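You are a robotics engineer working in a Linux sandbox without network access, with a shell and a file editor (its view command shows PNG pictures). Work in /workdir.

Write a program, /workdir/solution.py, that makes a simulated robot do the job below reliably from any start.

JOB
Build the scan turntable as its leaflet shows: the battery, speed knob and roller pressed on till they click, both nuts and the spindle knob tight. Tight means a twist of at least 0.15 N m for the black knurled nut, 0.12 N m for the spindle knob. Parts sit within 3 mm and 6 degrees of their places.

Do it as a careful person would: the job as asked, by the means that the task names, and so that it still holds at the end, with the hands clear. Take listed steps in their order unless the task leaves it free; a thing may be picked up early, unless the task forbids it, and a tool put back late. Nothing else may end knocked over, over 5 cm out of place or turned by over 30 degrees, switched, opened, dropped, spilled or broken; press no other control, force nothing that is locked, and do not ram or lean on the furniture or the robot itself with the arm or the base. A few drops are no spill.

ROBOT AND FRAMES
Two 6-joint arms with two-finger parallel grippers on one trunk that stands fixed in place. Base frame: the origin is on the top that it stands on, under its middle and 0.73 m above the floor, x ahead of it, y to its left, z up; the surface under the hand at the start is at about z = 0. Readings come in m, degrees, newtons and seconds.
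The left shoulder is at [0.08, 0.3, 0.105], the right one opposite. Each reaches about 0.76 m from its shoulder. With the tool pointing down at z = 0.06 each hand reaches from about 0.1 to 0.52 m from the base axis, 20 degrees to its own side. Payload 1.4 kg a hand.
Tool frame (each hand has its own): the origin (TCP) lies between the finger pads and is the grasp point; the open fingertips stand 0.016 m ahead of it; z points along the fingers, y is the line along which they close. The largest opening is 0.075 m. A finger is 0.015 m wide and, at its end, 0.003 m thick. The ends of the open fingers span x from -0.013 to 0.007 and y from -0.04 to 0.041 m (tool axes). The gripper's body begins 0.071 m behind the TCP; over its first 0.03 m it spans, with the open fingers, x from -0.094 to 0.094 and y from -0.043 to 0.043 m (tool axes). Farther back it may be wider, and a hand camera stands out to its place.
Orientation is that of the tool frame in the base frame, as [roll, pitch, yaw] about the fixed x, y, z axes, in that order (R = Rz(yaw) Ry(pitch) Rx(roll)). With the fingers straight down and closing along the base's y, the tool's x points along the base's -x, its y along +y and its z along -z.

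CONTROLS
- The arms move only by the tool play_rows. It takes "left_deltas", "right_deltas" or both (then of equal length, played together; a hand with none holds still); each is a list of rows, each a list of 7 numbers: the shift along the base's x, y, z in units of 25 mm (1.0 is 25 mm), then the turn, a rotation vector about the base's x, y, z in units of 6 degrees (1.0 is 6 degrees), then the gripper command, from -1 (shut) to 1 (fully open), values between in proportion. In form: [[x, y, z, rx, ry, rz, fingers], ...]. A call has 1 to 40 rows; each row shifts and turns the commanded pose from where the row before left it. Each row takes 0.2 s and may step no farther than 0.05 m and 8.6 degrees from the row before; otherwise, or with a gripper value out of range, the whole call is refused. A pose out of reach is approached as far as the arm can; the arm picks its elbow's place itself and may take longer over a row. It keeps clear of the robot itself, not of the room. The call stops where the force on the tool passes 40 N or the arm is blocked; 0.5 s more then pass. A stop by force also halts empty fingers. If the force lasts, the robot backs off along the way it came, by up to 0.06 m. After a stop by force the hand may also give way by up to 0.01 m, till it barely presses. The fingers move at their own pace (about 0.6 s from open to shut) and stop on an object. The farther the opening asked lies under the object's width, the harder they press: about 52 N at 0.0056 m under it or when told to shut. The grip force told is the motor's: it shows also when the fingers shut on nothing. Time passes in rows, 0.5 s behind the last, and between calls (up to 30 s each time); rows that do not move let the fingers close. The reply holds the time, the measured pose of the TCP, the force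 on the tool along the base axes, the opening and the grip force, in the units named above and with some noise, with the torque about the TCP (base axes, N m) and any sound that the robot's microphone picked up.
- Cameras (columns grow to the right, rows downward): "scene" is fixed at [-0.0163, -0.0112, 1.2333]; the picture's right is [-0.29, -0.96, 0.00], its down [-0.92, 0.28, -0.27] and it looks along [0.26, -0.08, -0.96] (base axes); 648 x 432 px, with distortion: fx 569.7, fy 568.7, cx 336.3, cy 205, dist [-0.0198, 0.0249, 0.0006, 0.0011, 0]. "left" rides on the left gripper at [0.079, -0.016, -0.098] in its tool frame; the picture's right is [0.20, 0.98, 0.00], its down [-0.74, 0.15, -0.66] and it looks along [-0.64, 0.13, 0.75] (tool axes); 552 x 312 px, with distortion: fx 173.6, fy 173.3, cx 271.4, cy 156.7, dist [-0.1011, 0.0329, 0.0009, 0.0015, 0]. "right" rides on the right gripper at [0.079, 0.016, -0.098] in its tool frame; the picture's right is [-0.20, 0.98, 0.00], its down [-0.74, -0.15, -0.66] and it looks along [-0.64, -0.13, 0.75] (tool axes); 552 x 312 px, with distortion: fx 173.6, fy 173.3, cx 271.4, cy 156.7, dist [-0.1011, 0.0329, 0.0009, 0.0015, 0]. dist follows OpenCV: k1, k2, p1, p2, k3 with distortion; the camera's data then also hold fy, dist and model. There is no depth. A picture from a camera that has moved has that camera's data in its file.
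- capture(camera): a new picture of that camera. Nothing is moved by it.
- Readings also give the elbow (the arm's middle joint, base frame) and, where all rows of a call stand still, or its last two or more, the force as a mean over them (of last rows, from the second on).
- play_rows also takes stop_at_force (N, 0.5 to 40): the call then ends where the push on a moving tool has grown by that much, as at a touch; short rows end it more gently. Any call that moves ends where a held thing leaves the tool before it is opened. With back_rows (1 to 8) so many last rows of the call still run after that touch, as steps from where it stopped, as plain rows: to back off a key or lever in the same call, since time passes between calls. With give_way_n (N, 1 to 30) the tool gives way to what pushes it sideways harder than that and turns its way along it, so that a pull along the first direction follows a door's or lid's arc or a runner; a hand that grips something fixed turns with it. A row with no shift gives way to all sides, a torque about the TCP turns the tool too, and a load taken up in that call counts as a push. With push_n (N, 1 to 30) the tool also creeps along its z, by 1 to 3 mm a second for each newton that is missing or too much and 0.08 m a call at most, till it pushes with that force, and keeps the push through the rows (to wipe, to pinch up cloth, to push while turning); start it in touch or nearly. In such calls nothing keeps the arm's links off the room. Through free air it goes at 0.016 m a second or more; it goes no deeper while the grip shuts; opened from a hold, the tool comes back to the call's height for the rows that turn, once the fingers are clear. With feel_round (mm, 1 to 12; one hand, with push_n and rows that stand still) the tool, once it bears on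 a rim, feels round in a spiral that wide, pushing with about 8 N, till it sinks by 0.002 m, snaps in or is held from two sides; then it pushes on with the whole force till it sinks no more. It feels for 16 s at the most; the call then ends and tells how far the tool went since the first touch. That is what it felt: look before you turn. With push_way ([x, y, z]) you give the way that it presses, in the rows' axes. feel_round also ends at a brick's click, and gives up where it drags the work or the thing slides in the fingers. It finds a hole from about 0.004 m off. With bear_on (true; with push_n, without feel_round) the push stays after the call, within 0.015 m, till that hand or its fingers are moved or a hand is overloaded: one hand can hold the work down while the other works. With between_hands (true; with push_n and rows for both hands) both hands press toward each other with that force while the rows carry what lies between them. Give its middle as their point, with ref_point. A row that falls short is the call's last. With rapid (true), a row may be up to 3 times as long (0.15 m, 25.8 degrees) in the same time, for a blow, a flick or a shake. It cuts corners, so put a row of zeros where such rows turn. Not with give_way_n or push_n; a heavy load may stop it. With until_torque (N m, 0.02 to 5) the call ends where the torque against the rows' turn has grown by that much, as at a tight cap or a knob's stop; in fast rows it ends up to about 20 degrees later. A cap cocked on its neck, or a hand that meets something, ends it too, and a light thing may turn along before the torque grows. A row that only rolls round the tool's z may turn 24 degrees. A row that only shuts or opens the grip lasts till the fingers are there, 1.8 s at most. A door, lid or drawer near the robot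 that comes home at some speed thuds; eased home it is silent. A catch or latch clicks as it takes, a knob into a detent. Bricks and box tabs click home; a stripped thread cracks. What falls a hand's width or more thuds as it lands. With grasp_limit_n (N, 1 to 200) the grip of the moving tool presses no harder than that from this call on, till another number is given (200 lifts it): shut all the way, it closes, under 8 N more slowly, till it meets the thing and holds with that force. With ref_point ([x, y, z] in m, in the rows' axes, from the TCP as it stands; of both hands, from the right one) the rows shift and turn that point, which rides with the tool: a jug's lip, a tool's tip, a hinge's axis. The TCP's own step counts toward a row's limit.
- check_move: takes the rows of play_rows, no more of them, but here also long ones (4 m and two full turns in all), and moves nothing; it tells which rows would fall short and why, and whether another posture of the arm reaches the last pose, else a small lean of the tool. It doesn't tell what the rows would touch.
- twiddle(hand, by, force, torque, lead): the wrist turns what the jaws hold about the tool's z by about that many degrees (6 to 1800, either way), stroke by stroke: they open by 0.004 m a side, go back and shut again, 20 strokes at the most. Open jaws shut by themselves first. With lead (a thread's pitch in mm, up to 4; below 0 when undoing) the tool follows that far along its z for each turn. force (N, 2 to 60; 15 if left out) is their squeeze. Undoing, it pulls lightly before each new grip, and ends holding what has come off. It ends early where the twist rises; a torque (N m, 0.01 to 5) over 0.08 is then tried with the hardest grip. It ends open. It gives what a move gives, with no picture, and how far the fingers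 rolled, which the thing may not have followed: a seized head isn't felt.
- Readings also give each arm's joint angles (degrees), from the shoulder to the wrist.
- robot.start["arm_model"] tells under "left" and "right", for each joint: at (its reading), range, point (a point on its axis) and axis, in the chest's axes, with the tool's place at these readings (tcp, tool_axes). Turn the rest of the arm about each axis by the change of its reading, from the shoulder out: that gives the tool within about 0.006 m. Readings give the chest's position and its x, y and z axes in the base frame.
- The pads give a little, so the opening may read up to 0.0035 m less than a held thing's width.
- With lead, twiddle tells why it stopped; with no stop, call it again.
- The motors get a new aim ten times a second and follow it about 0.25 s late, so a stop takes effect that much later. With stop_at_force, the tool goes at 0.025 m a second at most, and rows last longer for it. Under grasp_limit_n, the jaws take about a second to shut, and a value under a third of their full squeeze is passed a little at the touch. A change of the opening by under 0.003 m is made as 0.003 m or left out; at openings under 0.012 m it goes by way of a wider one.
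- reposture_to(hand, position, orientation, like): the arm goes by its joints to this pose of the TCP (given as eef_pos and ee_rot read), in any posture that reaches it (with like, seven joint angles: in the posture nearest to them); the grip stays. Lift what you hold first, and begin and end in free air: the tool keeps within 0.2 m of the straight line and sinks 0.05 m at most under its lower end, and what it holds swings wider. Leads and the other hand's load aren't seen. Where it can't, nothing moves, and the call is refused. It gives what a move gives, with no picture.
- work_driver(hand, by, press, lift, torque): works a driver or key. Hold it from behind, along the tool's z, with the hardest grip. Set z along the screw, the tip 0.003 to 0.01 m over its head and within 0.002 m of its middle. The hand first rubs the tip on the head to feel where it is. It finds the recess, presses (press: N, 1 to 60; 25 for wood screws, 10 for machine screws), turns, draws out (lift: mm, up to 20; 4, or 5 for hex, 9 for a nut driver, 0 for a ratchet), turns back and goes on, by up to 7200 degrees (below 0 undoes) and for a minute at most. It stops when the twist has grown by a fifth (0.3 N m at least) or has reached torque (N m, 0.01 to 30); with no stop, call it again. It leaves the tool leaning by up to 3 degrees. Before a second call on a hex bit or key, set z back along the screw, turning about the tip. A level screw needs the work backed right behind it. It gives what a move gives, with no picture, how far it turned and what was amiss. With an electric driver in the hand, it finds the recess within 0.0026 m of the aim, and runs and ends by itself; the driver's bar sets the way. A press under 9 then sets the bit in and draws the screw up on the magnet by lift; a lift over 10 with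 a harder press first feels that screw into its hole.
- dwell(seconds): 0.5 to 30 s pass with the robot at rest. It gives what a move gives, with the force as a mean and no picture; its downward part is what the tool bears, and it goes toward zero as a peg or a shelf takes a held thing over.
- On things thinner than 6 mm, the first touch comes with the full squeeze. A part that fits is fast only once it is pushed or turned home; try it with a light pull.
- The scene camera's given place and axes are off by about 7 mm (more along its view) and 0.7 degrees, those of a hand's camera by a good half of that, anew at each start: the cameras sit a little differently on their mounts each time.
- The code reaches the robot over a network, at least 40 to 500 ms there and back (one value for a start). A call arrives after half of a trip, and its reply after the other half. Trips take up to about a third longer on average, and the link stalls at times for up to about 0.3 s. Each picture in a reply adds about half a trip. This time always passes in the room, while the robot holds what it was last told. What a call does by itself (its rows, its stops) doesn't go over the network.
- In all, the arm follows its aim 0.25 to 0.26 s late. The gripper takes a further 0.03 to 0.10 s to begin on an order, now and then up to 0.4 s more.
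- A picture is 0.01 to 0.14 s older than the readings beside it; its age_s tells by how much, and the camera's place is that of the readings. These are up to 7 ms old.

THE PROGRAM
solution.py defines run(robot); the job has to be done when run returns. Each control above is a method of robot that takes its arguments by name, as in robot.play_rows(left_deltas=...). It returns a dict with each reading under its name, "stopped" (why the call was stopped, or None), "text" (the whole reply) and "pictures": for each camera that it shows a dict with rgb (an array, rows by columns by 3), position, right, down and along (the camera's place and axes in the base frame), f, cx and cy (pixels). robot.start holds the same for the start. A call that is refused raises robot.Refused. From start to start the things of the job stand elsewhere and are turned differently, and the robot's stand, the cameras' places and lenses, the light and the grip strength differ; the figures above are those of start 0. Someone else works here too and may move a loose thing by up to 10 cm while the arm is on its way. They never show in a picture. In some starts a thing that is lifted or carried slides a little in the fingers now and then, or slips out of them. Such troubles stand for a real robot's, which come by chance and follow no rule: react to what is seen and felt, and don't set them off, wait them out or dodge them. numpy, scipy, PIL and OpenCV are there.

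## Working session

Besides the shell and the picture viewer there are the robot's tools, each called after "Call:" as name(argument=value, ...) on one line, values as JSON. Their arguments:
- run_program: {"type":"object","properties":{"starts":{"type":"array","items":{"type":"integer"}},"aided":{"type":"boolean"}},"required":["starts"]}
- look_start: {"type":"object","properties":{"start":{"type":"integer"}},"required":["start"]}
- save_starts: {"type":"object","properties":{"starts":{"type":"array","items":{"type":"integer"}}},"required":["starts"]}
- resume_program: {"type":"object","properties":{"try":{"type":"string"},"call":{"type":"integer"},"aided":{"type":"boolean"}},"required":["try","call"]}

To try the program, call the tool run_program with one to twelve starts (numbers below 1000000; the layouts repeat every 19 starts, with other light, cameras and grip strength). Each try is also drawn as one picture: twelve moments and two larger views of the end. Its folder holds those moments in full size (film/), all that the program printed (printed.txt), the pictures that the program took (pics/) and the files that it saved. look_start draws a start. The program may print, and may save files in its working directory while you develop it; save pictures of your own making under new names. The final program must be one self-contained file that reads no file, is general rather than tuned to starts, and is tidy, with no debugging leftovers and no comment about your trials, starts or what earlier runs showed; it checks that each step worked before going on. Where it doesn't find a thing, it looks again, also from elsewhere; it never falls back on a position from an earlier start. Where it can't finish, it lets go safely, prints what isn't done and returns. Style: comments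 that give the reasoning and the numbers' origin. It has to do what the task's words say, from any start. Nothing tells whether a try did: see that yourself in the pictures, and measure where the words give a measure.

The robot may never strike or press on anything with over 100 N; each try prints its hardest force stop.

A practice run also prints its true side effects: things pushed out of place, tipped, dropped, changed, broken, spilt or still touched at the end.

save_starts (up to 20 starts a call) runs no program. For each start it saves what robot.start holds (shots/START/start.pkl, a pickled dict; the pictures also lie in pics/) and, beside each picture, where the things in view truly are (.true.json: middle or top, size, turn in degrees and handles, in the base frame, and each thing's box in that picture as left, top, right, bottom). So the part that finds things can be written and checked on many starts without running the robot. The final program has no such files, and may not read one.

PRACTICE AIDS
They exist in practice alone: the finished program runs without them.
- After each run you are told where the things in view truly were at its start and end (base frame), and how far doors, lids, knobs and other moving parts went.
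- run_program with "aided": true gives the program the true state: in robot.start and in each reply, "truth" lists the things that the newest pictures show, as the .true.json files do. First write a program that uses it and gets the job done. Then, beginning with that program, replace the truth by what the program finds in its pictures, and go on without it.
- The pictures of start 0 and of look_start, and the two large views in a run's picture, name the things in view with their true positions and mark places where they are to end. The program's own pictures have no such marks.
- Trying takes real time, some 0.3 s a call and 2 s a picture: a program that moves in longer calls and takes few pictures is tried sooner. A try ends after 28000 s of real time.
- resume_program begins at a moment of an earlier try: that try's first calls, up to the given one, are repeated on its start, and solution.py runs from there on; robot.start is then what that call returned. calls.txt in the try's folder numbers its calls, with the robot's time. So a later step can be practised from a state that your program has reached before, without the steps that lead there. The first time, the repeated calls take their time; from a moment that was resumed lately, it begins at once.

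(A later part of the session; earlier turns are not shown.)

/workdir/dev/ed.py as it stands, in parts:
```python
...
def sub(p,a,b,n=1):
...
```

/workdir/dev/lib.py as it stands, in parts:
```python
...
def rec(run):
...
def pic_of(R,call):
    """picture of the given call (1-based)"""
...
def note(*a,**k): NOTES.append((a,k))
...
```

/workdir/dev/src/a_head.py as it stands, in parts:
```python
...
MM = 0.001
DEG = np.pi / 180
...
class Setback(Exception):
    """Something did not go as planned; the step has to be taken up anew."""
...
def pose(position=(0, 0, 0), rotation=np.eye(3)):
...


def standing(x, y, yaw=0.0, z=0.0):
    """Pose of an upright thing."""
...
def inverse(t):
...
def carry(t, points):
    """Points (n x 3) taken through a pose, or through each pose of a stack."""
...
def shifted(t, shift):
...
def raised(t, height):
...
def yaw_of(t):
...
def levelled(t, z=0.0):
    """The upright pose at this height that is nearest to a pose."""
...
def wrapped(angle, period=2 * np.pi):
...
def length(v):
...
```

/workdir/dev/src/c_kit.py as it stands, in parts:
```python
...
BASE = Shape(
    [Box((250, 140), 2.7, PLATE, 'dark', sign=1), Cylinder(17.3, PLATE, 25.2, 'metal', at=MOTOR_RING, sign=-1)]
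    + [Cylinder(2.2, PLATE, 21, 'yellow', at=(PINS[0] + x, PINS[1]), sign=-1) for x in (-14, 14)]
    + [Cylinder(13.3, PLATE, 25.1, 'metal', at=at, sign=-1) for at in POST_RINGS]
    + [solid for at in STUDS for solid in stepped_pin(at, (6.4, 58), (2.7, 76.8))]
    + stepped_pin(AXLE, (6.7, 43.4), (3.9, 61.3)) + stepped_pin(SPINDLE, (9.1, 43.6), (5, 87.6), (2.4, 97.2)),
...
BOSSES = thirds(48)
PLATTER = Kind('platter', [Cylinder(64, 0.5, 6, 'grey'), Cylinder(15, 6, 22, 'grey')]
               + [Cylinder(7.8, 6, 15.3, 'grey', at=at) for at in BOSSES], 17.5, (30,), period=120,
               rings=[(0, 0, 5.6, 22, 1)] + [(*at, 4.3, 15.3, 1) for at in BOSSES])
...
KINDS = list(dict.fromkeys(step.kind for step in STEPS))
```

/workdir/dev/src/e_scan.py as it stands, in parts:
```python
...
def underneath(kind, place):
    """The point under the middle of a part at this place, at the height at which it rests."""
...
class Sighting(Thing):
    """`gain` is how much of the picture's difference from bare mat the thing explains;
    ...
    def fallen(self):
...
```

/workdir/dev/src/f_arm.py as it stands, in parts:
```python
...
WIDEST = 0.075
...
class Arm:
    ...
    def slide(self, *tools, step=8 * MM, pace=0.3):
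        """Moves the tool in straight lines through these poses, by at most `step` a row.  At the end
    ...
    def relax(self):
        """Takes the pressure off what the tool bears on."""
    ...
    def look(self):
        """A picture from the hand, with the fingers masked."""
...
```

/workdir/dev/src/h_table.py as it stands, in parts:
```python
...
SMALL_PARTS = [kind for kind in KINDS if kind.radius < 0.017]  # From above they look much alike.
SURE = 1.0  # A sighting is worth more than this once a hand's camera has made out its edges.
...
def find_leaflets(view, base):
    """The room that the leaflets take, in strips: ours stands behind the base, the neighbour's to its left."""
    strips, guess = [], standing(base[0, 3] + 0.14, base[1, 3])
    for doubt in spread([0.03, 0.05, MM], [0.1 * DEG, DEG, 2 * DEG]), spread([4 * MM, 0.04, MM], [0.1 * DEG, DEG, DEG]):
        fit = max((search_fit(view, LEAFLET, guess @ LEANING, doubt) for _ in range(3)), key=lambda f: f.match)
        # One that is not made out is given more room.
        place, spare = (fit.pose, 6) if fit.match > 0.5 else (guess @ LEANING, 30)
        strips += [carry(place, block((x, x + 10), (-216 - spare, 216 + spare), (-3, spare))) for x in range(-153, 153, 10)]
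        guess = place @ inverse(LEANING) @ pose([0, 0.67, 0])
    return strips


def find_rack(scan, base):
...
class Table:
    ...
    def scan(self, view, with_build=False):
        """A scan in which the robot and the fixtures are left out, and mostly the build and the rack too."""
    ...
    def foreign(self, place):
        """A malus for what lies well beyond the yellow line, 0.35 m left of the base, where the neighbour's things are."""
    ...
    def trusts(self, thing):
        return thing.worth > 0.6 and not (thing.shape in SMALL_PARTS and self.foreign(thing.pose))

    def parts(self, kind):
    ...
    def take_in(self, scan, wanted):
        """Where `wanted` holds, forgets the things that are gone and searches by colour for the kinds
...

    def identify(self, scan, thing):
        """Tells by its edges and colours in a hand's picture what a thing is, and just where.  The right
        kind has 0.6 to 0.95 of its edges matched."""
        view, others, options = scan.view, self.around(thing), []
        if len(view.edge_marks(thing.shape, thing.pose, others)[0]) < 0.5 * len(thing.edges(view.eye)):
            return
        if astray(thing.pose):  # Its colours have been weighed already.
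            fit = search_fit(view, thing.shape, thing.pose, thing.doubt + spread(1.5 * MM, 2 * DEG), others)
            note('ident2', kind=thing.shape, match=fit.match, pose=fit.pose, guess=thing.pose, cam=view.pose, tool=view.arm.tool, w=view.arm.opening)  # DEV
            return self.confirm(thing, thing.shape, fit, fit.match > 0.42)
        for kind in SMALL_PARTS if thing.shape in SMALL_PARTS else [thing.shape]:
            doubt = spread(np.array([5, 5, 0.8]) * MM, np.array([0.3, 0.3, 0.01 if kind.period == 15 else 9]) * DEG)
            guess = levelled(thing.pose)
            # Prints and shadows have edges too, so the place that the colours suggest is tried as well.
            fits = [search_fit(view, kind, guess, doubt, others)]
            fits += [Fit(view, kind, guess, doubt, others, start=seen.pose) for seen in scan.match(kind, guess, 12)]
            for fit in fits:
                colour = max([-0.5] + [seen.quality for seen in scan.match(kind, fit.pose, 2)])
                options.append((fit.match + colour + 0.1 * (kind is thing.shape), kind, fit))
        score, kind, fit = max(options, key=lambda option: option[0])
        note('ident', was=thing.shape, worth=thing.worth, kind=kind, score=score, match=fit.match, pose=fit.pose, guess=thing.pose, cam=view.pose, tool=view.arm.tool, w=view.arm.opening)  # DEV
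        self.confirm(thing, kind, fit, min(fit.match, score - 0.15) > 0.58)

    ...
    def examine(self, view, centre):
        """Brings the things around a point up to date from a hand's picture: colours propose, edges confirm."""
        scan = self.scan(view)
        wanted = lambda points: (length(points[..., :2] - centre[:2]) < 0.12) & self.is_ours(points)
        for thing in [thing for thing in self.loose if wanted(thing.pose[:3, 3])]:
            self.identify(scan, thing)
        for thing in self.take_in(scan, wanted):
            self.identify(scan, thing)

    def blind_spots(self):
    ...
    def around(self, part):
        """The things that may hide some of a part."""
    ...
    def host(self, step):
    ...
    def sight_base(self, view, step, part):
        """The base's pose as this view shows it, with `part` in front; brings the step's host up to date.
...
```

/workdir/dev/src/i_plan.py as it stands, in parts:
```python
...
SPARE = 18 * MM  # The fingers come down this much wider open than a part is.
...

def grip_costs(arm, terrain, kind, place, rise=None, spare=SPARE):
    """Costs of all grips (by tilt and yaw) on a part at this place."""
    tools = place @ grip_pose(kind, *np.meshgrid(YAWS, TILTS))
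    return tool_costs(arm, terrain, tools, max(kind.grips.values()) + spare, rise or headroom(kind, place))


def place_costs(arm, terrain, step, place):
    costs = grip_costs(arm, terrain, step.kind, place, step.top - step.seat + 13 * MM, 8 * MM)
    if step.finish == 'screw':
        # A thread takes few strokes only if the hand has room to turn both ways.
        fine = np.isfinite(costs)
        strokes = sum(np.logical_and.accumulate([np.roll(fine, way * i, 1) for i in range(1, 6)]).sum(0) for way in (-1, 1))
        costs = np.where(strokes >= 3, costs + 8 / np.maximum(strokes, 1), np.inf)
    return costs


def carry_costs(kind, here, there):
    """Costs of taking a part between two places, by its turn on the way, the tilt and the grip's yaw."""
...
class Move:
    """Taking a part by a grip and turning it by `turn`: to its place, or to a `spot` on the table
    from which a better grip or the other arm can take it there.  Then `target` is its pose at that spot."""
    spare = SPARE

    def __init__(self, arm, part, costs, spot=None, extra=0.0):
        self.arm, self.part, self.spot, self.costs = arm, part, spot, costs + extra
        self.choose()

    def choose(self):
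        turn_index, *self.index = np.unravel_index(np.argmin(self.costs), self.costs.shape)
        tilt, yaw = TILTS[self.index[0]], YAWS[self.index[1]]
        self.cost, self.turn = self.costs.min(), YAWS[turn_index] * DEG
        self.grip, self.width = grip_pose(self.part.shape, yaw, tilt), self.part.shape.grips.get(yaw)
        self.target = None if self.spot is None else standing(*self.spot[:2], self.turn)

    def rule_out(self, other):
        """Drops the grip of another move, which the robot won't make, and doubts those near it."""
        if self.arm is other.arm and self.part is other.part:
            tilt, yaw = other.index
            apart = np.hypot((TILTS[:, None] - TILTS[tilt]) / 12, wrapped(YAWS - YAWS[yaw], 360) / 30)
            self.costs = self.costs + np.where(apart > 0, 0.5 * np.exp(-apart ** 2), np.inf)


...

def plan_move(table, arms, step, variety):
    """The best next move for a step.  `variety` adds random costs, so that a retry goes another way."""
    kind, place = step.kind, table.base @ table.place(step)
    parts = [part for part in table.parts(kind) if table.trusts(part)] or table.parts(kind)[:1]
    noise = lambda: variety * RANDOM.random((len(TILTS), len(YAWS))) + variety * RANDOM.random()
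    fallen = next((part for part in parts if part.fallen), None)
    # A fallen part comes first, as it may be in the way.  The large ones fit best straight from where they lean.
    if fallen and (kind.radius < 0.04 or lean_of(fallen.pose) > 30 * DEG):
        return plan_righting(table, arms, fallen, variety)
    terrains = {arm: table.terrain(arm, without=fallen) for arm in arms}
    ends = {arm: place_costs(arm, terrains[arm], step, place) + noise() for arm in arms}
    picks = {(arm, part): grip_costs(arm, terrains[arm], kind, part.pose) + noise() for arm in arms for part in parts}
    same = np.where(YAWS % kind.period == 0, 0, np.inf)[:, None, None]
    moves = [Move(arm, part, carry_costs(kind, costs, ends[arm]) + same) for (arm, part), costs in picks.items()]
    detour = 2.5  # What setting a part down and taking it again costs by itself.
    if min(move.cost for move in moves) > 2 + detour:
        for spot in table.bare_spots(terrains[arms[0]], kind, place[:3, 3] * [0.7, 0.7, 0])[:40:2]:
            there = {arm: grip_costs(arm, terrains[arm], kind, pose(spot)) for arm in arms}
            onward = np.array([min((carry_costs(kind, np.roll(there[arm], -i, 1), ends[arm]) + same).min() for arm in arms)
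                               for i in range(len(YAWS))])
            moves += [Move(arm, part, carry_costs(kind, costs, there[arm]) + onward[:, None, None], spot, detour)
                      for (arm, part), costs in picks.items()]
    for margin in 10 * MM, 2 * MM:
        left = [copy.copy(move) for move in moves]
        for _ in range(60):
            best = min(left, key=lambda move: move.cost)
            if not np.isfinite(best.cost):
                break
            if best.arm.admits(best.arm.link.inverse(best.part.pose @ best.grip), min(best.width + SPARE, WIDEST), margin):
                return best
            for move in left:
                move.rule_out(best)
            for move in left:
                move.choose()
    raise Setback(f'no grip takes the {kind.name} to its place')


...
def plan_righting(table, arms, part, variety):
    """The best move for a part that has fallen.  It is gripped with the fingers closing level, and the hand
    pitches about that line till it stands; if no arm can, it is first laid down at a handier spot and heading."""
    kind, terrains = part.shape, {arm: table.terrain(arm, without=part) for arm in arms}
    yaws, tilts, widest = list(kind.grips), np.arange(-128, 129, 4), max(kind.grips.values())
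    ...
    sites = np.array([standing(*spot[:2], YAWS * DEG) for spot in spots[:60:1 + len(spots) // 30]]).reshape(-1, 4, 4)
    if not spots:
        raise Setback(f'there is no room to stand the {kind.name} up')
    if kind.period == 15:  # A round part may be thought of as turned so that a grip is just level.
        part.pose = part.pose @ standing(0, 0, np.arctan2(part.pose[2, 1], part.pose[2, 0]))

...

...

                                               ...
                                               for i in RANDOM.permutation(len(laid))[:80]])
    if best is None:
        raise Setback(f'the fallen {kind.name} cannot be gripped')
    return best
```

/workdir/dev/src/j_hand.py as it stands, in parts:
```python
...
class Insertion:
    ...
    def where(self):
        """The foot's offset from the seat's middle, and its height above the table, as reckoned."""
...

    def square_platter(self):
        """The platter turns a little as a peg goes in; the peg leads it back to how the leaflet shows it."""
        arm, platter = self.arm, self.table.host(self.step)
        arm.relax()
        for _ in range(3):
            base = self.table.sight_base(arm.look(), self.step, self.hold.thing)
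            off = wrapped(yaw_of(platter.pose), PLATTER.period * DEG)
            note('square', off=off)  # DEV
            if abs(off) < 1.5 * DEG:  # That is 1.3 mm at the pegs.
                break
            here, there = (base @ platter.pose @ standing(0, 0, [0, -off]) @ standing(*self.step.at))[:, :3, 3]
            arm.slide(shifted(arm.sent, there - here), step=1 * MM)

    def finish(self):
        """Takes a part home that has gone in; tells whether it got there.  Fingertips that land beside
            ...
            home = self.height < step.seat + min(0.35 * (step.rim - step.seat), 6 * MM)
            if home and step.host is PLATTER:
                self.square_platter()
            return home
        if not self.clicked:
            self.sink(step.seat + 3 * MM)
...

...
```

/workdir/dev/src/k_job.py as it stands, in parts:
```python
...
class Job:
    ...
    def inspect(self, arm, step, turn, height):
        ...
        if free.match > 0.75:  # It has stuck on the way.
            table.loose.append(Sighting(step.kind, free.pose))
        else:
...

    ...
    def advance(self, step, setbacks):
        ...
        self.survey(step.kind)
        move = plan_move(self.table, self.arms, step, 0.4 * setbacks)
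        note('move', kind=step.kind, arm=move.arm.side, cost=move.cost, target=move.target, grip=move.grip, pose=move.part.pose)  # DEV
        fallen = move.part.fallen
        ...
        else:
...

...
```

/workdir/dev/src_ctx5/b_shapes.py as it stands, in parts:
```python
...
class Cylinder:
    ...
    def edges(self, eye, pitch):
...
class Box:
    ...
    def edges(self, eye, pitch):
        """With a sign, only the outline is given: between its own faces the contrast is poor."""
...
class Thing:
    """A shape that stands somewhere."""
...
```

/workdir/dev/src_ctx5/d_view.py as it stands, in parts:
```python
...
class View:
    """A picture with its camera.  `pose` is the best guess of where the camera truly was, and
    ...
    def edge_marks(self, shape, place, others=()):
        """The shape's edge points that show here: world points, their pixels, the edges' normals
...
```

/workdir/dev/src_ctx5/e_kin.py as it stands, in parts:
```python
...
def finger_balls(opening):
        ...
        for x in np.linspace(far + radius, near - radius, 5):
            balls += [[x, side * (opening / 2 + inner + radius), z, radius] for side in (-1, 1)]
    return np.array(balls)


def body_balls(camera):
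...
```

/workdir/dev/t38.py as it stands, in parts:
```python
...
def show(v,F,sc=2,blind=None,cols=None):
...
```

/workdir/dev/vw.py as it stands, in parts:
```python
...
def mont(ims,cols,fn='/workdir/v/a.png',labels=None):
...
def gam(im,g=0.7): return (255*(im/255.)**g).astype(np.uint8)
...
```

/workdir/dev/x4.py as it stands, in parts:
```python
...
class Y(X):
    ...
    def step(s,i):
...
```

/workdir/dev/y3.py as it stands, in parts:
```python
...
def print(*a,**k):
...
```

View /workdir/v/a.png

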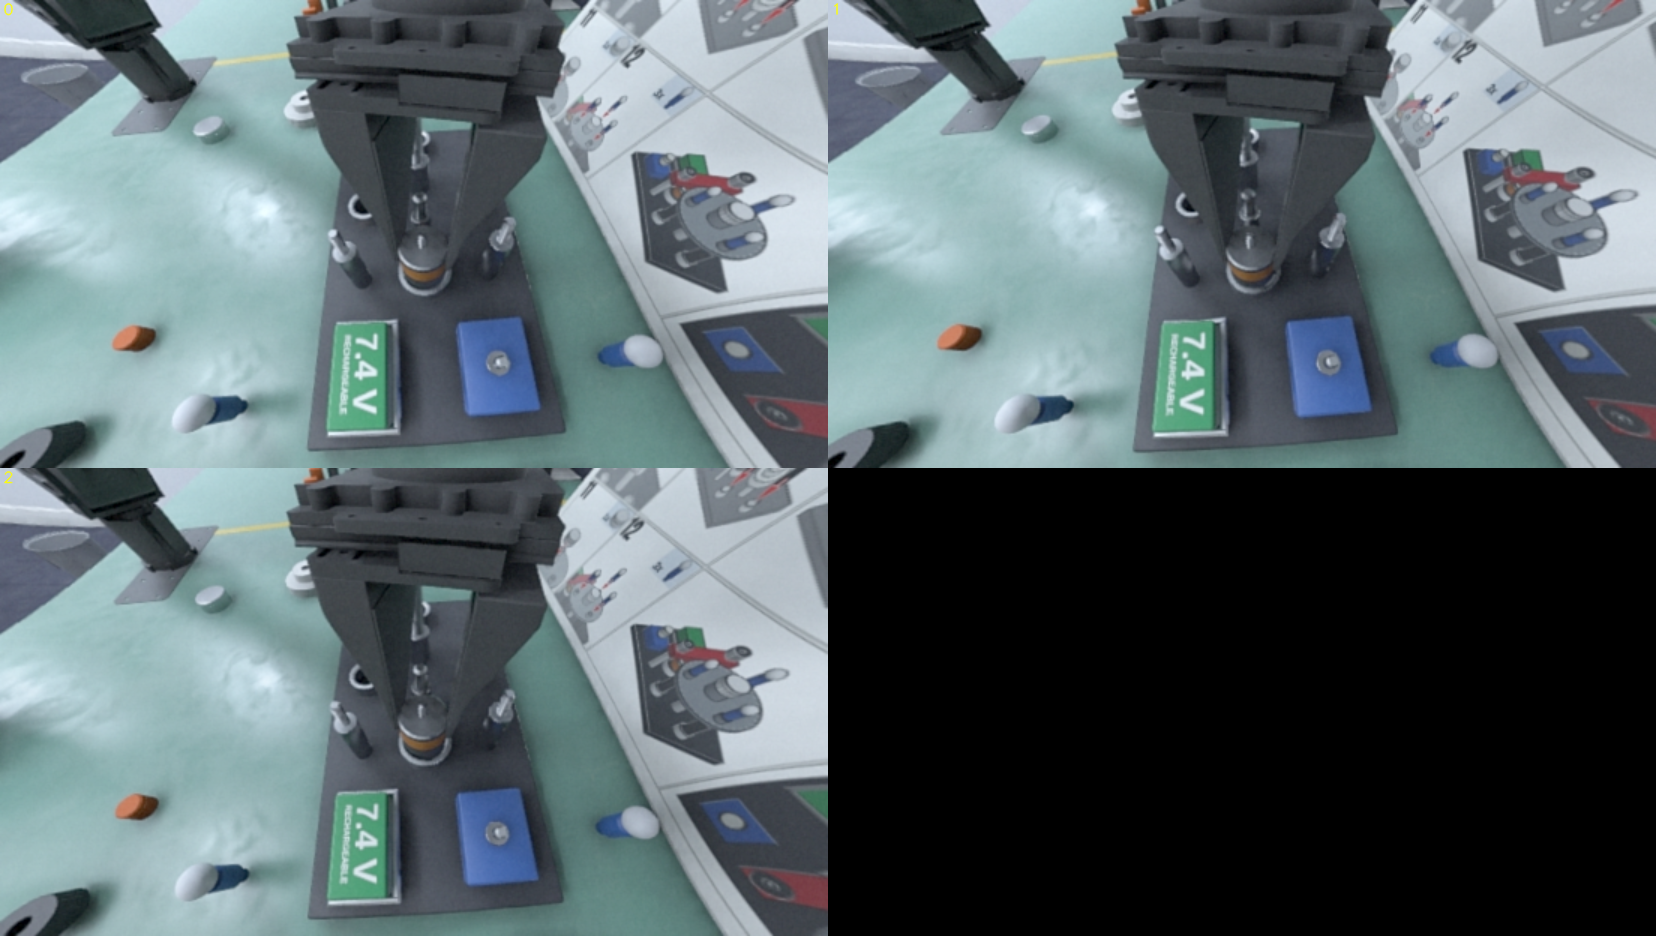

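View /workdir/runs/038_start44/film/03_516s.png

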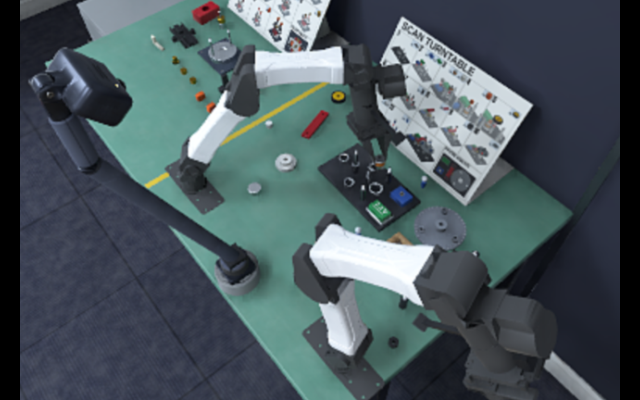

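```bash
cd /workdir/dev; cat > t102.py <<'E'
"""tops of tall things in the tool frame at the deepest point of each insertion"""
import sys,glob,os
from lib import *
KIND={k.name:k for k in KINDS}
rows=[]
for d in sorted(glob.glob('../runs/03[2568]_start*')):
    run=os.path.basename(d)
    try: R=rec(run)
    except Exception as e: continue
    N=R['notes']; held=base=None; best={}
    for n in N:
        if n['tag']=='held': held=n
        if n['tag']=='base': base=n
        if n['tag'] in('peck','sink','press','rock') and held is not None and base is not None:
            k=held['call']
            if k not in best or n['at'][2]<best[k][0]['at'][2]: best[k]=(n,held,base)
    for n,h,b in best.values():
        # the tool at that depth: shifted straight down from the look
        part=h['guess']; drop=(inverse(b['pose'])@part)[2,3]-n['at'][2]
        tool=raised(h['tool'],-drop)
        for k,p in b['fitted']:
            for piece in Thing(KIND.get(k,BASE),b['pose']@p).pieces:
                top=piece[piece[:,2]>piece[:,2].max()-1e-3]
                q=carry(inverse(tool),top)
                m=(q[:,0]<-0.035)&(q[:,0]>-0.1)&(np.abs(q[:,1])<0.05)&(q[:,2]<-0.025)
                if m.any():
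                    q=q[m]; q=q[np.argmin(q[:,2]-0.5*q[:,0])]
                    rows.append((run,n['call'],h['kind'],k,(q*1e3).round(0).tolist(),round(h['w']*500,1),round(n['at'][2]*1e3,1),R['log'][h['call']-1][1].get('camera')))
for r in sorted(rows,key=lambda r:r[4][2]-0.5*r[4][0])[:45]: print(r, 'depth %.0f'%(-(r[4][2]+48.5)+0.5*(r[4][0]+73)))
E
timeout 550 python t102.py
```

```text
('038_start53', 101, 'battery', 'base', [-47.0, 9.0, -50.0], 14.6, np.float64(12.0), 'right') depth 14
('038_start53', 222, 'idler', 'base', [-37.0, 2.0, -41.0], 21.3, np.float64(43.1), 'right') depth 10
('038_start44', 219, 'motor', 'base', [-70.0, 22.0, -48.0], 12.3, np.float64(27.3), 'left') depth 1
('038_start53', 222, 'idler', 'base', [-36.0, 2.0, -31.0], 21.3, np.float64(43.1), 'right') depth 1
('038_start44', 153, 'motor', 'base', [-71.0, 22.0, -48.0], 12.3, np.float64(27.9), 'left') depth 0
('038_start44', 200, 'motor', 'base', [-70.0, 21.0, -47.0], 12.3, np.float64(28.4), 'left') depth 0
('038_start44', 288, 'motor', 'base', [-72.0, 23.0, -48.0], 12.3, np.float64(26.5), 'left') depth 0
('038_start54', 342, 'ball post', 'base', [-36.0, -37.0, -30.0], 8.3, np.float64(13.0), 'right') depth 0
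('038_start44', 133, 'motor', 'base', [-71.0, 22.0, -47.0], 12.3, np.float64(29.2), 'left') depth -0
('038_start44', 260, 'motor', 'base', [-71.0, 21.0, -47.0], 12.3, np.float64(27.8), 'left') depth -0
('036_start21', 313, 'ball post', 'base', [-36.0, -44.0, -29.0], 8.4, np.float64(13.6), 'right') depth -1
('032_start36', 392, 'ball post', 'base', [-35.0, -38.0, -28.0], 8.4, np.float64(13.1), 'right') depth -2
('032_start20', 295, 'ball post', 'base', [-36.0, -37.0, -27.0], 8.2, np.float64(12.5), 'right') depth -3
('038_start48', 498, 'ball post', 'base', [-35.0, -42.0, -26.0], 8.2, np.float64(12.9), 'right') depth -4
('036_start36', 355, 'ball post', 'base', [-36.0, -39.0, -26.0], 8.4, np.float64(14.7), 'right') depth -4
('038_start53', 101, 'battery', 'base', [-47.0, 9.0, -31.0], 14.6, np.float64(12.0), 'right') depth -4
('036_start38', 354, 'ball post', 'base', [-46.0, -15.0, -30.0], 8.3, np.float64(12.9), 'right') depth -5
('036_start39', 363, 'ball post', 'base', [-36.0, -44.0, -25.0], 8.2, np.float64(14.3), 'right') depth -5
('038_start44', 545, 'ball post', 'base', [-46.0, -13.0, -29.0], 8.2, np.float64(13.4), 'right') depth -6
('032_start31', 403, 'ball post', 'base', [-43.0, -40.0, -27.0], 8.2, np.float64(11.6), 'left') depth -6
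('036_start43', 74, 'speed controller', 'base', [-63.0, -8.0, -37.0], 17.5, np.float64(12.3), 'left') depth -6
('036_start43', 243, 'idler', 'base', [-39.0, -19.0, -25.0], 21.2, np.float64(47.5), 'left') depth -6
('032_start24', 445, 'idler', 'base', [-41.0, -20.0, -25.0], 21.3, np.float64(48.0), 'left') depth -8
('032_start37', 171, 'battery', 'base', [-66.0, 8.0, -37.0], 14.6, np.float64(3.2), 'left') depth -8
('036_start26', 306, 'ball post', 'base', [-54.0, 1.0, -31.0], 8.2, np.float64(13.1), 'right') depth -8
('038_start44', 219, 'motor', 'base', [-69.0, 21.0, -38.0], 12.3, np.float64(27.3), 'left') depth -8
('038_start44', 288, 'motor', 'base', [-71.0, 22.0, -39.0], 12.3, np.float64(26.5), 'left') depth -8
('032_start37', 151, 'battery', 'base', [-66.0, 6.0, -36.0], 14.6, np.float64(4.4), 'left') depth -9
('038_start44', 153, 'motor', 'base', [-70.0, 21.0, -38.0], 12.3, np.float64(27.9), 'left') depth -9
('038_start44', 200, 'motor', 'base', [-69.0, 21.0, -37.0], 12.3, np.float64(28.4), 'left') depth -10
('038_start44', 492, 'ball post', 'base', [-55.0, -2.0, -30.0], 8.2, np.float64(13.2), 'right') depth -10
('032_start26', 316, 'ball post', 'base', [-56.0, 0.0, -30.0], 8.2, np.float64(12.3), 'right') depth -10
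('038_start44', 133, 'motor', 'base', [-70.0, 21.0, -37.0], 12.3, np.float64(29.2), 'left') depth -10
('038_start44', 260, 'motor', 'base', [-70.0, 20.0, -37.0], 12.3, np.float64(27.8), 'left') depth -10
('032_start32', 103, 'battery', 'base', [-62.0, 6.0, -32.0], 14.6, np.float64(6.6), 'left') depth -11
('032_start23', 76, 'speed controller', 'base', [-62.0, -8.0, -31.0], 17.6, np.float64(12.2), 'left') depth -12
('036_start42', 101, 'battery', 'base', [-61.0, 7.0, -30.0], 14.5, np.float64(8.8), 'left') depth -12
('032_start23', 291, 'ball post', 'base', [-58.0, -0.0, -28.0], 8.3, np.float64(12.3), 'right') depth -13
('032_start24', 309, 'battery', 'base', [-64.0, 8.0, -31.0], 14.5, np.float64(7.8), 'left') depth -13
('038_start53', 101, 'battery', 'base', [-80.0, -34.0, -39.0], 14.6, np.float64(12.0), 'right') depth -13
('032_start20', 77, 'speed controller', 'base', [-63.0, -6.0, -30.0], 17.6, np.float64(12.3), 'left') depth -14
('036_start43', 103, 'battery', 'base', [-63.0, 6.0, -30.0], 14.6, np.float64(9.1), 'left') depth -14
('038_start61', 79, 'speed controller', 'base', [-63.0, -4.0, -30.0], 17.6, np.float64(12.6), 'left') depth -14
('038_start61', 107, 'battery', 'base', [-61.0, 9.0, -29.0], 14.7, np.float64(8.3), 'left') depth -14
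('036_start33', 101, 'battery', 'base', [-62.0, 8.0, -29.0], 14.6, np.float64(8.9), 'left') depth -14
```

```bash
cd /workdir/dev; cat t89.py; for r in 47 48 61 50 51 53 54 56 44; do echo "== $r"; grep -o "peg [lr]* p[0-9]*[^;]*;" ../runs/038_start$r/printed.txt | tr '\n' ' '; echo; done; python t89.py 038_start47 038_start48 038_start61 038_start50 038_start44 2>&1 | cut -c1-400 | head -60
```

```text
"""t89.py RUN... : true platter yaw against the base's, by call"""
from lib import *
import glob
for run in sys.argv[1:]:
    R=rec(run); last=None; B=None; o=[]
    for i,(name,kw,r,_) in enumerate(R['log']):
        if not isinstance(r,dict): continue
        tr=r.get('truth') or []
        B=next((t for t in tr if 'base' in t['name']),B)
        P=[t for t in tr if 'platter' in t['name'] and t['centre'][2]>0.07 and t['centre'][2]<0.0785]
        if P:
            y=round(float(wrapped(P[0]['yaw']-B['yaw'],120)),1); 
            if last is None or abs(y-last)>0.4: o.append('%d:%.1f(b%.1f)'%(i+1,y,B['yaw'])); last=y
    mv=[(n['call'],n['kind'][:4]) for n in R['notes'] if n['tag']=='move' and n['kind'] in('platter','spindle knob','marker peg')]
    print(run,' '.join(o),mv)
== 47
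peg r p1 q1.6,1.5 m89; peg r p9 q1.5 m82; peg r p1 q4.5,4.5,3.1 m92; 
== 48
peg r p1 q0.5 m82; peg r p1 q-0.4 m87; peg rrrr p16 q3.4,3.0,0.1 m90; 
== 61
peg r p1 q2.4,2.6,2.2 m87; peg r p1 q1.1 m90; peg r p1 q1.9,1.6,1.0 m78; 
== 50
peg r p1 q-1.1 m89; peg r p1 q-1.5 m86; peg r p2 q2.1,1.9,1.9 m83; 
== 51
peg r p1 q-0.5 m94; peg r p1 q-1.2 m86; peg r p1 q-0.8 m91; 
== 53
peg r p1 q-2.5,-2.4,-0.4 m89; peg r p1 q-0.7 m76; peg r p1 q0.9 m72,90; 
== 54
peg r p1 q-0.8 m82; peg r p1 q-0.8 m90; peg r p1 q-0.6 m71,83; 
== 56
peg r p1 q1.3 m96; peg r p1 q2.1,2.2,-0.3 m97; peg r p1 q-0.8 m88; 
== 44
peg l p1 q-1.0 m94; peg r p1 q-1.5 m97; peg r p1 q-1.2 m85; 
038_start47 671:0.0(b-85.0) 745:1.0(b-86.0) 821:2.0(b-86.0) 853:1.0(b-86.0) 869:2.0(b-86.0) 896:3.0(b-86.0) 897:4.0(b-86.0) 898:5.0(b-86.0) 902:2.0(b-86.0) 905:0.0(b-86.0) [(648, 'plat'), (679, 'spin'), (806, 'mark'), (833, 'mark'), (880, 'mark')]
038_start48 906:0.0(b-90.0) 907:1.0(b-90.0) 1081:0.0(b-90.0) 1275:1.0(b-90.0) 1277:2.0(b-90.0) 1292:3.0(b-90.0) 1295:4.0(b-90.0) 1296:5.0(b-90.0) 1301:3.0(b-90.0) 1302:4.0(b-90.0) 1307:1.0(b-90.0) [(886, 'plat'), (914, 'spin'), (1039, 'mark'), (1065, 'mark'), (1091, 'mark'), (1103, 'mark'), (1224, 'mark'), (1256, 'mark')]
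038_start61 764:0.0(b-90.0) 915:2.0(b-90.0) 919:3.0(b-90.0) 921:2.0(b-90.0) 947:1.0(b-90.0) 948:2.0(b-90.0) 978:1.0(b-90.0) [(747, 'plat'), (772, 'spin'), (898, 'mark'), (930, 'mark'), (957, 'mark')]
038_start50 666:0.0(b-88.0) 835:-2.0(b-88.0) 836:-1.0(b-88.0) 862:-2.0(b-88.0) 886:0.0(b-88.0) 887:2.0(b-88.0) 895:1.0(b-88.0) [(648, 'plat'), (674, 'spin'), (820, 'mark'), (845, 'mark'), (870, 'mark')]
038_start44 903:0.0(b88.0) 982:1.0(b88.0) 1047:0.0(b89.0) 1105:-1.0(b89.0) 1130:-2.0(b89.0) 1155:-3.0(b89.0) 1157:-2.0(b89.0) 1158:-1.0(b89.0) [(887, 'plat'), (910, 'spin'), (1089, 'mark'), (1115, 'mark'), (1140, 'mark')]
```

```bash
cd /workdir/dev; cat src/d_view.py | sed -n 1,100p; python - <<'E'
from lib import *
R=rec('038_start52')
ims=[]
for c in 284,292,300,188:
    v=View(pic_of(R,c)); ims.append(cv2.resize(gam(v.rgb.astype(np.uint8))[::-1,::-1],None,fx=1.4,fy=1.4))
mont(ims,2)
E
```

```text
# ---------------------------------------------------------------------------
# Pictures, and fitting a shape's edges to one.
# ---------------------------------------------------------------------------

def sample(image, pixels):
    """Interpolated values of an image at an array of (column, row)."""
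    grid = pixels.reshape(-1, pixels.shape[-2], 2).astype(np.float32)
    out = cv2.remap(image, grid, None, cv2.INTER_CUBIC, borderMode=cv2.BORDER_REPLICATE)
    return out.reshape(pixels.shape[:-1] + image.shape[2:])


class View:
    """A picture with its camera.  `pose` is the best guess of where the camera truly was, and
    `blind` marks the pixels in which the robot is in the way."""

    def __init__(self, picture):
        self.rgb = np.asarray(picture['rgb'], np.float32)
        left, _, right = np.linalg.svd(np.array([picture[k] for k in ('right', 'down', 'along')], float).T)
        self.told = self.pose = pose(picture['position'], left @ right)
        self.focus = np.array([picture['f'], picture.get('fy', picture['f'])])
        self.centre = np.array([picture['cx'], picture['cy']])
        self.dist = np.array(picture.get('dist', np.zeros(5)), float)
        self.size = np.array(self.rgb.shape[1::-1])
        self.blind = np.zeros(self.rgb.shape[:2], np.uint8)
        self.arm = self.joints = None  # Of a hand's camera.

    @property
    def eye(self):
        return self.pose[:3, 3]

    def to_pixels(self, local):
        """Pixels of points in the camera's frame (OpenCV's lens model)."""
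        x, y = (local[..., i] / np.maximum(local[..., 2], MM) for i in (0, 1))
        k1, k2, p1, p2, k3 = self.dist
        r2 = np.minimum(x * x + y * y, 4)  # Beyond the picture's corners the polynomial means nothing.
        gain = 1 + r2 * (k1 + r2 * (k2 + r2 * k3))
        bent = [x * gain + 2 * p1 * x * y + p2 * (r2 + 2 * x * x), y * gain + p1 * (r2 + 2 * y * y) + 2 * p2 * x * y]
        return np.stack(bent, -1) * self.focus + self.centre

    def project(self, points):
        return self.to_pixels((points - self.eye) @ self.pose[:3, :3])

    def on_plane(self, pixels, z=0.0):
        """Where the pixels' sight lines meet a level plane (far away, if they don't)."""
        pixels = np.asarray(pixels, float)
        matrix = np.array([[self.focus[0], 0, self.centre[0]], [0, self.focus[1], self.centre[1]], [0, 0, 1]])
        flat = cv2.undistortPointsIter(pixels.reshape(-1, 1, 2), matrix, self.dist, None, None, (3, 20, 1e-6))
        rays = np.c_[flat[:, 0], np.ones(len(flat))] @ self.pose[:3, :3].T
        points = self.eye + rays * ((z - self.eye[2]) / np.minimum(rays[:, 2:], -1e-3))
        return points.reshape(pixels.shape[:-1] + (3,))

    def shows(self, pixels, border=3):
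        inside = ((pixels >= border) & (pixels < self.size - 1 - border)).all(-1)
        whole = np.clip(pixels + 0.5, 0, self.size - 1).astype(int)
        return inside & (self.blind[whole[..., 1], whole[..., 0]] == 0)

    def blank(self, points, margin):
        """Marks the convex hull of these points, widened by `margin` pixels, as blind."""
        local = (points - self.eye) @ self.pose[:3, :3]
        pixels = self.to_pixels(local[local[:, 2] > 10 * MM])
        if len(pixels) > 2:
            hull = cv2.convexHull(np.clip(pixels, -5000, 5000).round().astype(np.int32))
            cv2.fillConvexPoly(self.blind, hull, 1)
            cv2.polylines(self.blind, [hull], True, 1, 2 * margin)

    def edge_marks(self, shape, place, others=()):
        """The shape's edge points that show here: world points, their pixels, the edges' normals
        in the picture (pointing outward where the edge has a sign), and the signs."""
        rows = Thing(shape, place).edges(self.eye)
        points, ways = rows[:, :3], rows[:, 3:6]
        pixels = self.project(points)
        seen = self.shows(pixels)
        for other in others:
            seen[seen] = ~other.hides(points[seen], self.eye)
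        points, pixels, ways = points[seen], pixels[seen], ways[seen]
        along = unit(self.project(points + 0.1 * MM * ways) - pixels)
        return points, pixels, along[:, ::-1] * [-1, 1], rows[seen, 6]

    def edge_profiles(self, pixels, normals, signs, reach):
        """Strength of the colour step across each mark, at offsets of up to `reach` pixels, and
        the local brightness, against which a step is weighed."""
        offsets = np.arange(-reach - 1, reach + 1.1, 0.5)
        line = pixels[:, None] + offsets[:, None] * normals[:, None]
        along = (normals[:, ::-1] * [-1, 1])[:, None]
        colours = sum(sample(self.rgb, line + k * along) for k in (-1, 0, 1)) / 3
        step = (colours[:, 4:] - colours[:, :-4]) / 2
        strength = np.where(signs[:, None] == 0, np.sqrt((step * step).mean(2)),
                            np.maximum(signs[:, None] * step.mean(2), 0))
        return offsets[2:-2], strength, colours[:, 2:-2].mean(2) + 40

    def nearest_edges(self, pixels, normals, signs, reach):
        """For each mark the offset of the likeliest edge, and a weight from 0 to 1 for its clarity."""
        offsets, strength, level = self.edge_profiles(pixels, normals, signs, reach)
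        before, here, after = strength[:, :-2], strength[:, 1:-1], strength[:, 2:]
        contrast = np.where((here >= before) & (here > after), here / level[:, 1:-1], 0)
        best = np.argmax(np.sqrt(contrast) * np.exp(-(offsets[1:-1] / reach) ** 2), 1)
        before, here, after, contrast = (a[np.arange(len(best)), best] for a in (before, here, after, contrast))
        vertex = 0.5 * (before - after) / np.minimum(before - 2 * here + after, -1e-6)
```

View /workdir/v/a.png

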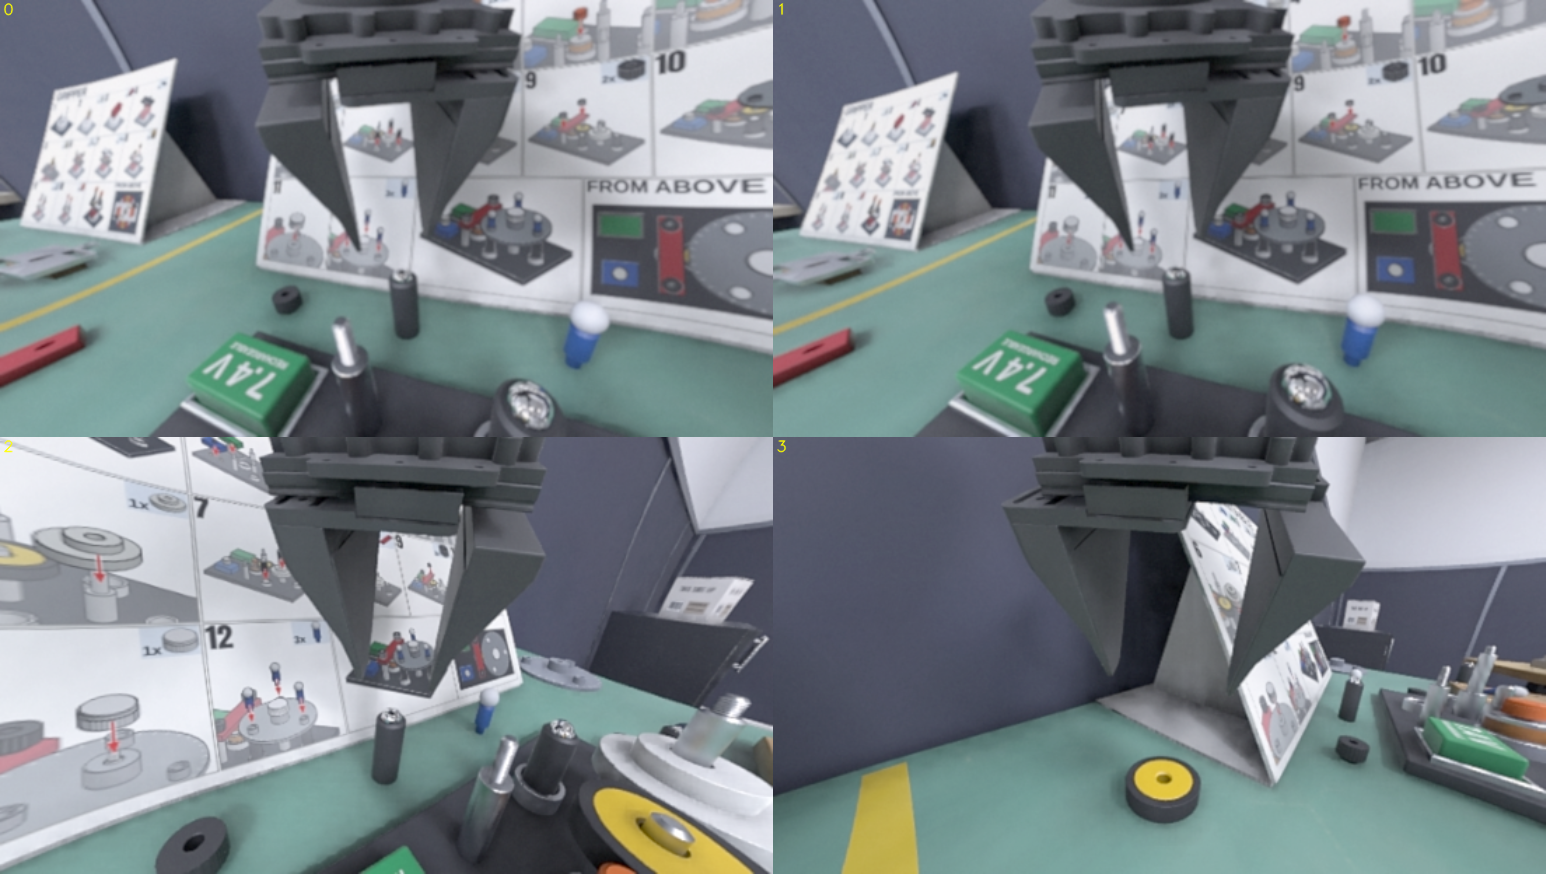

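```bash
cd /workdir/dev; cp -r src src_bak14; cat ed.py; cat > /tmp/x.py <<'E'
from ed import *
# leaflet's stand
sub('h_table','''    """The room that the leaflets take, in strips: ours stands behind the base, the neighbour's to its left."""''',
 '''    """The room that the leaflets and their stands take, in strips: ours is behind the base, the neighbour's to its left."""''')
sub('h_table','''    return strips

''','''    return [np.vstack([strip, strip * [1, 1, 0]]) for strip in strips]

''')
# trust
sub('h_table','''        return thing.worth > 0.6 and not (thing.shape in SMALL_PARTS and self.foreign(thing.pose))
''','''        """Some of the neighbour's small things pass for ours even from close by, with a worth of up to 1.46."""
        return thing.worth > (1.55 if thing.shape in SMALL_PARTS and self.foreign(thing.pose) else 0.6)
''')
# identify against the leaflet
sub('h_table','''    def identify(self, scan, thing):
        """Tells by its edges and colours in a hand's picture what a thing is, and just where.  The right
        kind has 0.6 to 0.95 of its edges matched."""
        view, others, options = scan.view, self.around(thing), []
        if len(view.edge_marks(thing.shape, thing.pose, others)[0]) < 0.5 * len(thing.edges(view.eye)):
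            return
''','''    def identify(self, whole, scan, thing):
        """Tells by its edges and colours in a hand's picture what a thing is, and just where.  The right kind has
        0.6 to 0.95 of its edges matched.  Those against the build or a leaflet count only if too few others show."""
        others, options = self.around(thing), []
        plain = lambda view: len(view.edge_marks(thing.shape, thing.pose, others)[0]) > 0.5 * len(thing.edges(view.eye))
        if not (view := next(filter(plain, (scan.view, whole)), None)):
            return
''')
sub('h_table','''            self.identify(scan, thing)
        for thing in self.take_in(scan, wanted):
            self.identify(scan, thing)
''','''            self.identify(view, scan, thing)
        for thing in self.take_in(scan, wanted):
            self.identify(view, scan, thing)

    def disbelieve(self, parts):
        """Forgets these sightings, so that the parts are searched for and looked at anew."""
        self.mistakes += parts
        self.loose = [thing for thing in self.loose if thing not in parts]
''')
# finger brace
sub('e_kin','''            balls += [[x, side * (opening / 2 + inner + radius), z, radius] for side in (-1, 1)]
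''','''            balls += [[x, side * (opening / 2 + inner + radius), z, radius] for side in (-1, 1)]
    # On the far side, out of the camera's sight, their roots slope up to the body (felt on the spindle's top).
    balls += [[x * MM, side * (opening / 2 + 13 * MM), (x / 2 - 25) * MM, 11 * MM] for x in (-60, -70, -80) for side in (-1, 1)]
''')
# planning
sub('i_plan','''    spare = SPARE

    def __init__(self, arm, part, costs, spot=None, extra=0.0):
        self.arm, self.part, self.spot, self.costs = arm, part, spot, costs + extra
''','''
    def __init__(self, arm, part, spare, costs, spot=None):
        self.arm, self.part, self.spare, self.costs, self.spot = arm, part, spare, costs, spot
''')
sub('i_plan','''def plan_move(table, arms, step, variety):
    """The best next move for a step.  `variety` adds random costs, so that a retry goes another way."""
    kind, place = step.kind, table.base @ table.place(step)
    parts = [part for part in table.parts(kind) if table.trusts(part)] or table.parts(kind)[:1]
''','''def plan_move(table, arms, step, parts, variety, spare=SPARE):
    """The best next move with one of these parts, or None.  `variety` adds random costs, so that a retry goes another way."""
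    kind, place = step.kind, table.base @ table.place(step)
''')
sub('i_plan','''    picks = {(arm, part): grip_costs(arm, terrains[arm], kind, part.pose) + noise() for arm in arms for part in parts}
''','''    picks = {(arm, part): grip_costs(arm, terrains[arm], kind, part.pose, spare) + noise() for arm in arms for part in parts}
''')
sub('i_plan','''Move(arm, part, carry_costs(kind, costs, ends[arm]) + same) for''','''Move(arm, part, spare, carry_costs(kind, costs, ends[arm]) + same) for''')
sub('i_plan','''            there = {arm: grip_costs(arm, terrains[arm], kind, pose(spot)) for arm in arms}''','''            there = {arm: grip_costs(arm, terrains[arm], kind, pose(spot), SPARE) for arm in arms}''')
sub('i_plan','''Move(arm, part, carry_costs(kind, costs, there[arm]) + onward[:, None, None], spot, detour)''','''Move(arm, part, spare, carry_costs(kind, costs, there[arm]) + onward[:, None, None] + detour, spot)''')
sub('i_plan','''min(best.width + SPARE, WIDEST), margin):''','''min(best.width + spare, WIDEST), margin):''')
sub('i_plan','''    raise Setback(f'no grip takes the {kind.name} to its place')
''','''    if spare == SPARE:  # The part may stand close to something.
        return plan_move(table, arms, step, parts, variety, SPARE / 2)
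''')
sub('i_plan','''def grip_costs(arm, terrain, kind, place, rise=None, spare=SPARE):''','''def grip_costs(arm, terrain, kind, place, spare, rise=None):''')
sub('i_plan','''place, step.top - step.seat + 13 * MM, 8 * MM)''','''place, 8 * MM, step.top - step.seat + 13 * MM)''')
sub('i_plan','''    if not spots:
        raise Setback(f'there is no room to stand the {kind.name} up')
''','''    if not spots:
        return None
''')
sub('i_plan','''    if best is None:
        raise Setback(f'the fallen {kind.name} cannot be gripped')
''','')
sub('i_plan','''    """The best move for a part that has fallen.  It is''','''    """The best move for a part that has fallen, or None.  It is''')
sub('k_job','''        move = plan_move(self.table, self.arms, step, 0.4 * setbacks)
''','''        parts = list(filter(self.table.trusts, self.table.parts(step.kind))) or self.table.parts(step.kind)[:1]
        if not (move := plan_move(self.table, self.arms, step, parts, 0.4 * setbacks)):
            self.table.disbelieve(parts)
            self.leads = [underneath(step.kind, part.pose) for part in parts if part.fallen]
            raise Setback(f'no grip takes the {step.kind.name} to its place')
''')
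sub('k_job','''            table.loose.append(Sighting(step.kind, free.pose))''','''            table.loose.append(Sighting(step.kind, free.pose, quality=SURE + free.match))''')
# peg beside its boss
sub('j_hand','''    def square_platter(self):
        """The platter turns a little as a peg goes in; the peg leads it back to how the leaflet shows it."""
        arm, platter = self.arm, self.table.host(self.step)
        arm.relax()
        for _ in range(3):
            base = self.table.sight_base(arm.look(), self.step, self.hold.thing)
            off = wrapped(yaw_of(platter.pose), PLATTER.period * DEG)
            note('square', off=off)  # DEV
            if abs(off) < 1.5 * DEG:  # That is 1.3 mm at the pegs.
                break
''','''    def square_platter(self):
        """The platter turns a little as a peg goes in; the peg leads it back to how the leaflet shows it.  Tells
        whether the peg is in its boss at all: beside it, it would stand just as low, but 11 mm or more off."""
        arm, platter = self.arm, self.table.host(self.step)
        arm.relax()
        for _ in range(5):  # The first shifts only take up the joints' friction.
            base = self.table.sight_base(arm.look(), self.step, self.hold.thing)
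            self.seat, off = base @ self.table.place(self.step, self.turn), wrapped(yaw_of(platter.pose), PLATTER.period * DEG)
            note('square', off=off, at=self.where())  # DEV
            if length(self.where()[:2]) > 7 * MM:
                return False
            if abs(off) < 1.5 * DEG:  # That is 1.3 mm at the pegs.
                break
''')
sub('j_hand','''            arm.slide(shifted(arm.sent, there - here), step=1 * MM)
''','''            arm.slide(shifted(arm.sent, there - here), step=1 * MM)
        return True
''')
sub('j_hand','''            if home and step.host is PLATTER:
                self.square_platter()
            return home
''','''            return home and (step.host is not PLATTER or self.square_platter())
''')
E
PYTHONPATH=. python /tmp/x.py; grep -n "grip_costs\|plan_move\|identify(" src/*.py y*.py mock.py | cut -c1-170
python - <<'E'
from lib import *
import glob,os
# lateral offset of a peg from its seen boss at the squaring looks
out=[]
for d in sorted(glob.glob('../runs/038_start*')):
    R=rec(os.path.basename(d)); N=R['notes']
    for n in N:
        if n['tag']=='square':
            b=[m for m in N if m['tag']=='base' and m['call']==n['call']][-1]
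            pl=[p for k,p in b['fitted'] if k=='platter'][0]
            pl=levelled(pl,pl[2,3])@standing(0,0,n['off']-wrapped(yaw_of(pl),120*DEG))
            q=(inverse(b['pose']@pl)@b['part'][1])[:2,3]
            out.append((round(min(length(q-np.array(a)*MM) for a in BOSSES)*1e3,1),os.path.basename(d)[-2:],n['call']))
print(sorted(out)[::-1][:20], len(out))
E
```

```text
import glob
def _p(p): return '/workdir/dev/'+(p if p.endswith('.py') else 'src/'+p+'.py')
def sub(p,a,b,n=1):
    p=_p(p); s=open(p).read(); assert s.count(a)>=1,(p,a); open(p,'w').write(s.replace(a,b) if n==0 else s.replace(a,b,n))
def between(p,a,b,new):
    p=_p(p); s=open(p).read(); i=s.index(a); j=s.index(b,i) if b else len(s); open(p,'w').write(s[:i]+new+s[j:])
src/h_table.py:127:    def identify(self, whole, scan, thing):
src/h_table.py:167:            self.identify(view, scan, thing)
src/h_table.py:169:            self.identify(view, scan, thing)
src/i_plan.py:43:def grip_costs(arm, terrain, kind, place, spare, rise=None):
src/i_plan.py:50:    costs = grip_costs(arm, terrain, step.kind, place, 8 * MM, step.top - step.seat + 13 * MM)
src/i_plan.py:95:def plan_move(table, arms, step, parts, variety, spare=SPARE):
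src/i_plan.py:105:    picks = {(arm, part): grip_costs(arm, terrains[arm], kind, part.pose, spare) + noise() for arm in arms for part in parts}
src/i_plan.py:111:            there = {arm: grip_costs(arm, terrains[arm], kind, pose(spot), SPARE) for arm in arms}
src/i_plan.py:129:        return plan_move(table, arms, step, parts, variety, SPARE / 2)
src/k_job.py:350:        if not (move := plan_move(self.table, self.arms, step, parts, 0.4 * setbacks)):
y2.py:22:                move=plan_move(s.table,s.arms,step,0); s.pick(move); arm=move.arm
y3.py:21:        move=plan_move(s.table,s.arms,s.step,0.4*setbacks)
y3.py:35:                move=plan_move(s.table,s.arms,step,0); s.home=move.part.pose; s.pick(move); arm=move.arm
[(np.float64(19.2), '49', 905), (np.float64(16.4), '49', 903), (np.float64(13.3), '49', 901), (np.float64(4.7), '48', 1304), (np.float64(4.5), '48', 1308), (np.float64(4.5), '48', 1306), (np.float64(3.3), '48', 1058), (np.float64(3.2), '61', 979), (np.float64(3.2), '61', 977), (np.float64(3.2), '50', 838), (np.float64(3.0), '61', 975), (np.float64(2.8), '56', 1039), (np.float64(2.4), '61', 922), (np.float64(2.3), '54', 857), (np.float64(2.3), '49', 873), (np.float64(2.2), '61', 950), (np.float64(2.2), '61', 918), (np.float64(1.8), '50', 890), (np.float64(1.6), '61', 920), (np.float64(1.6), '50', 892)] 47
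```

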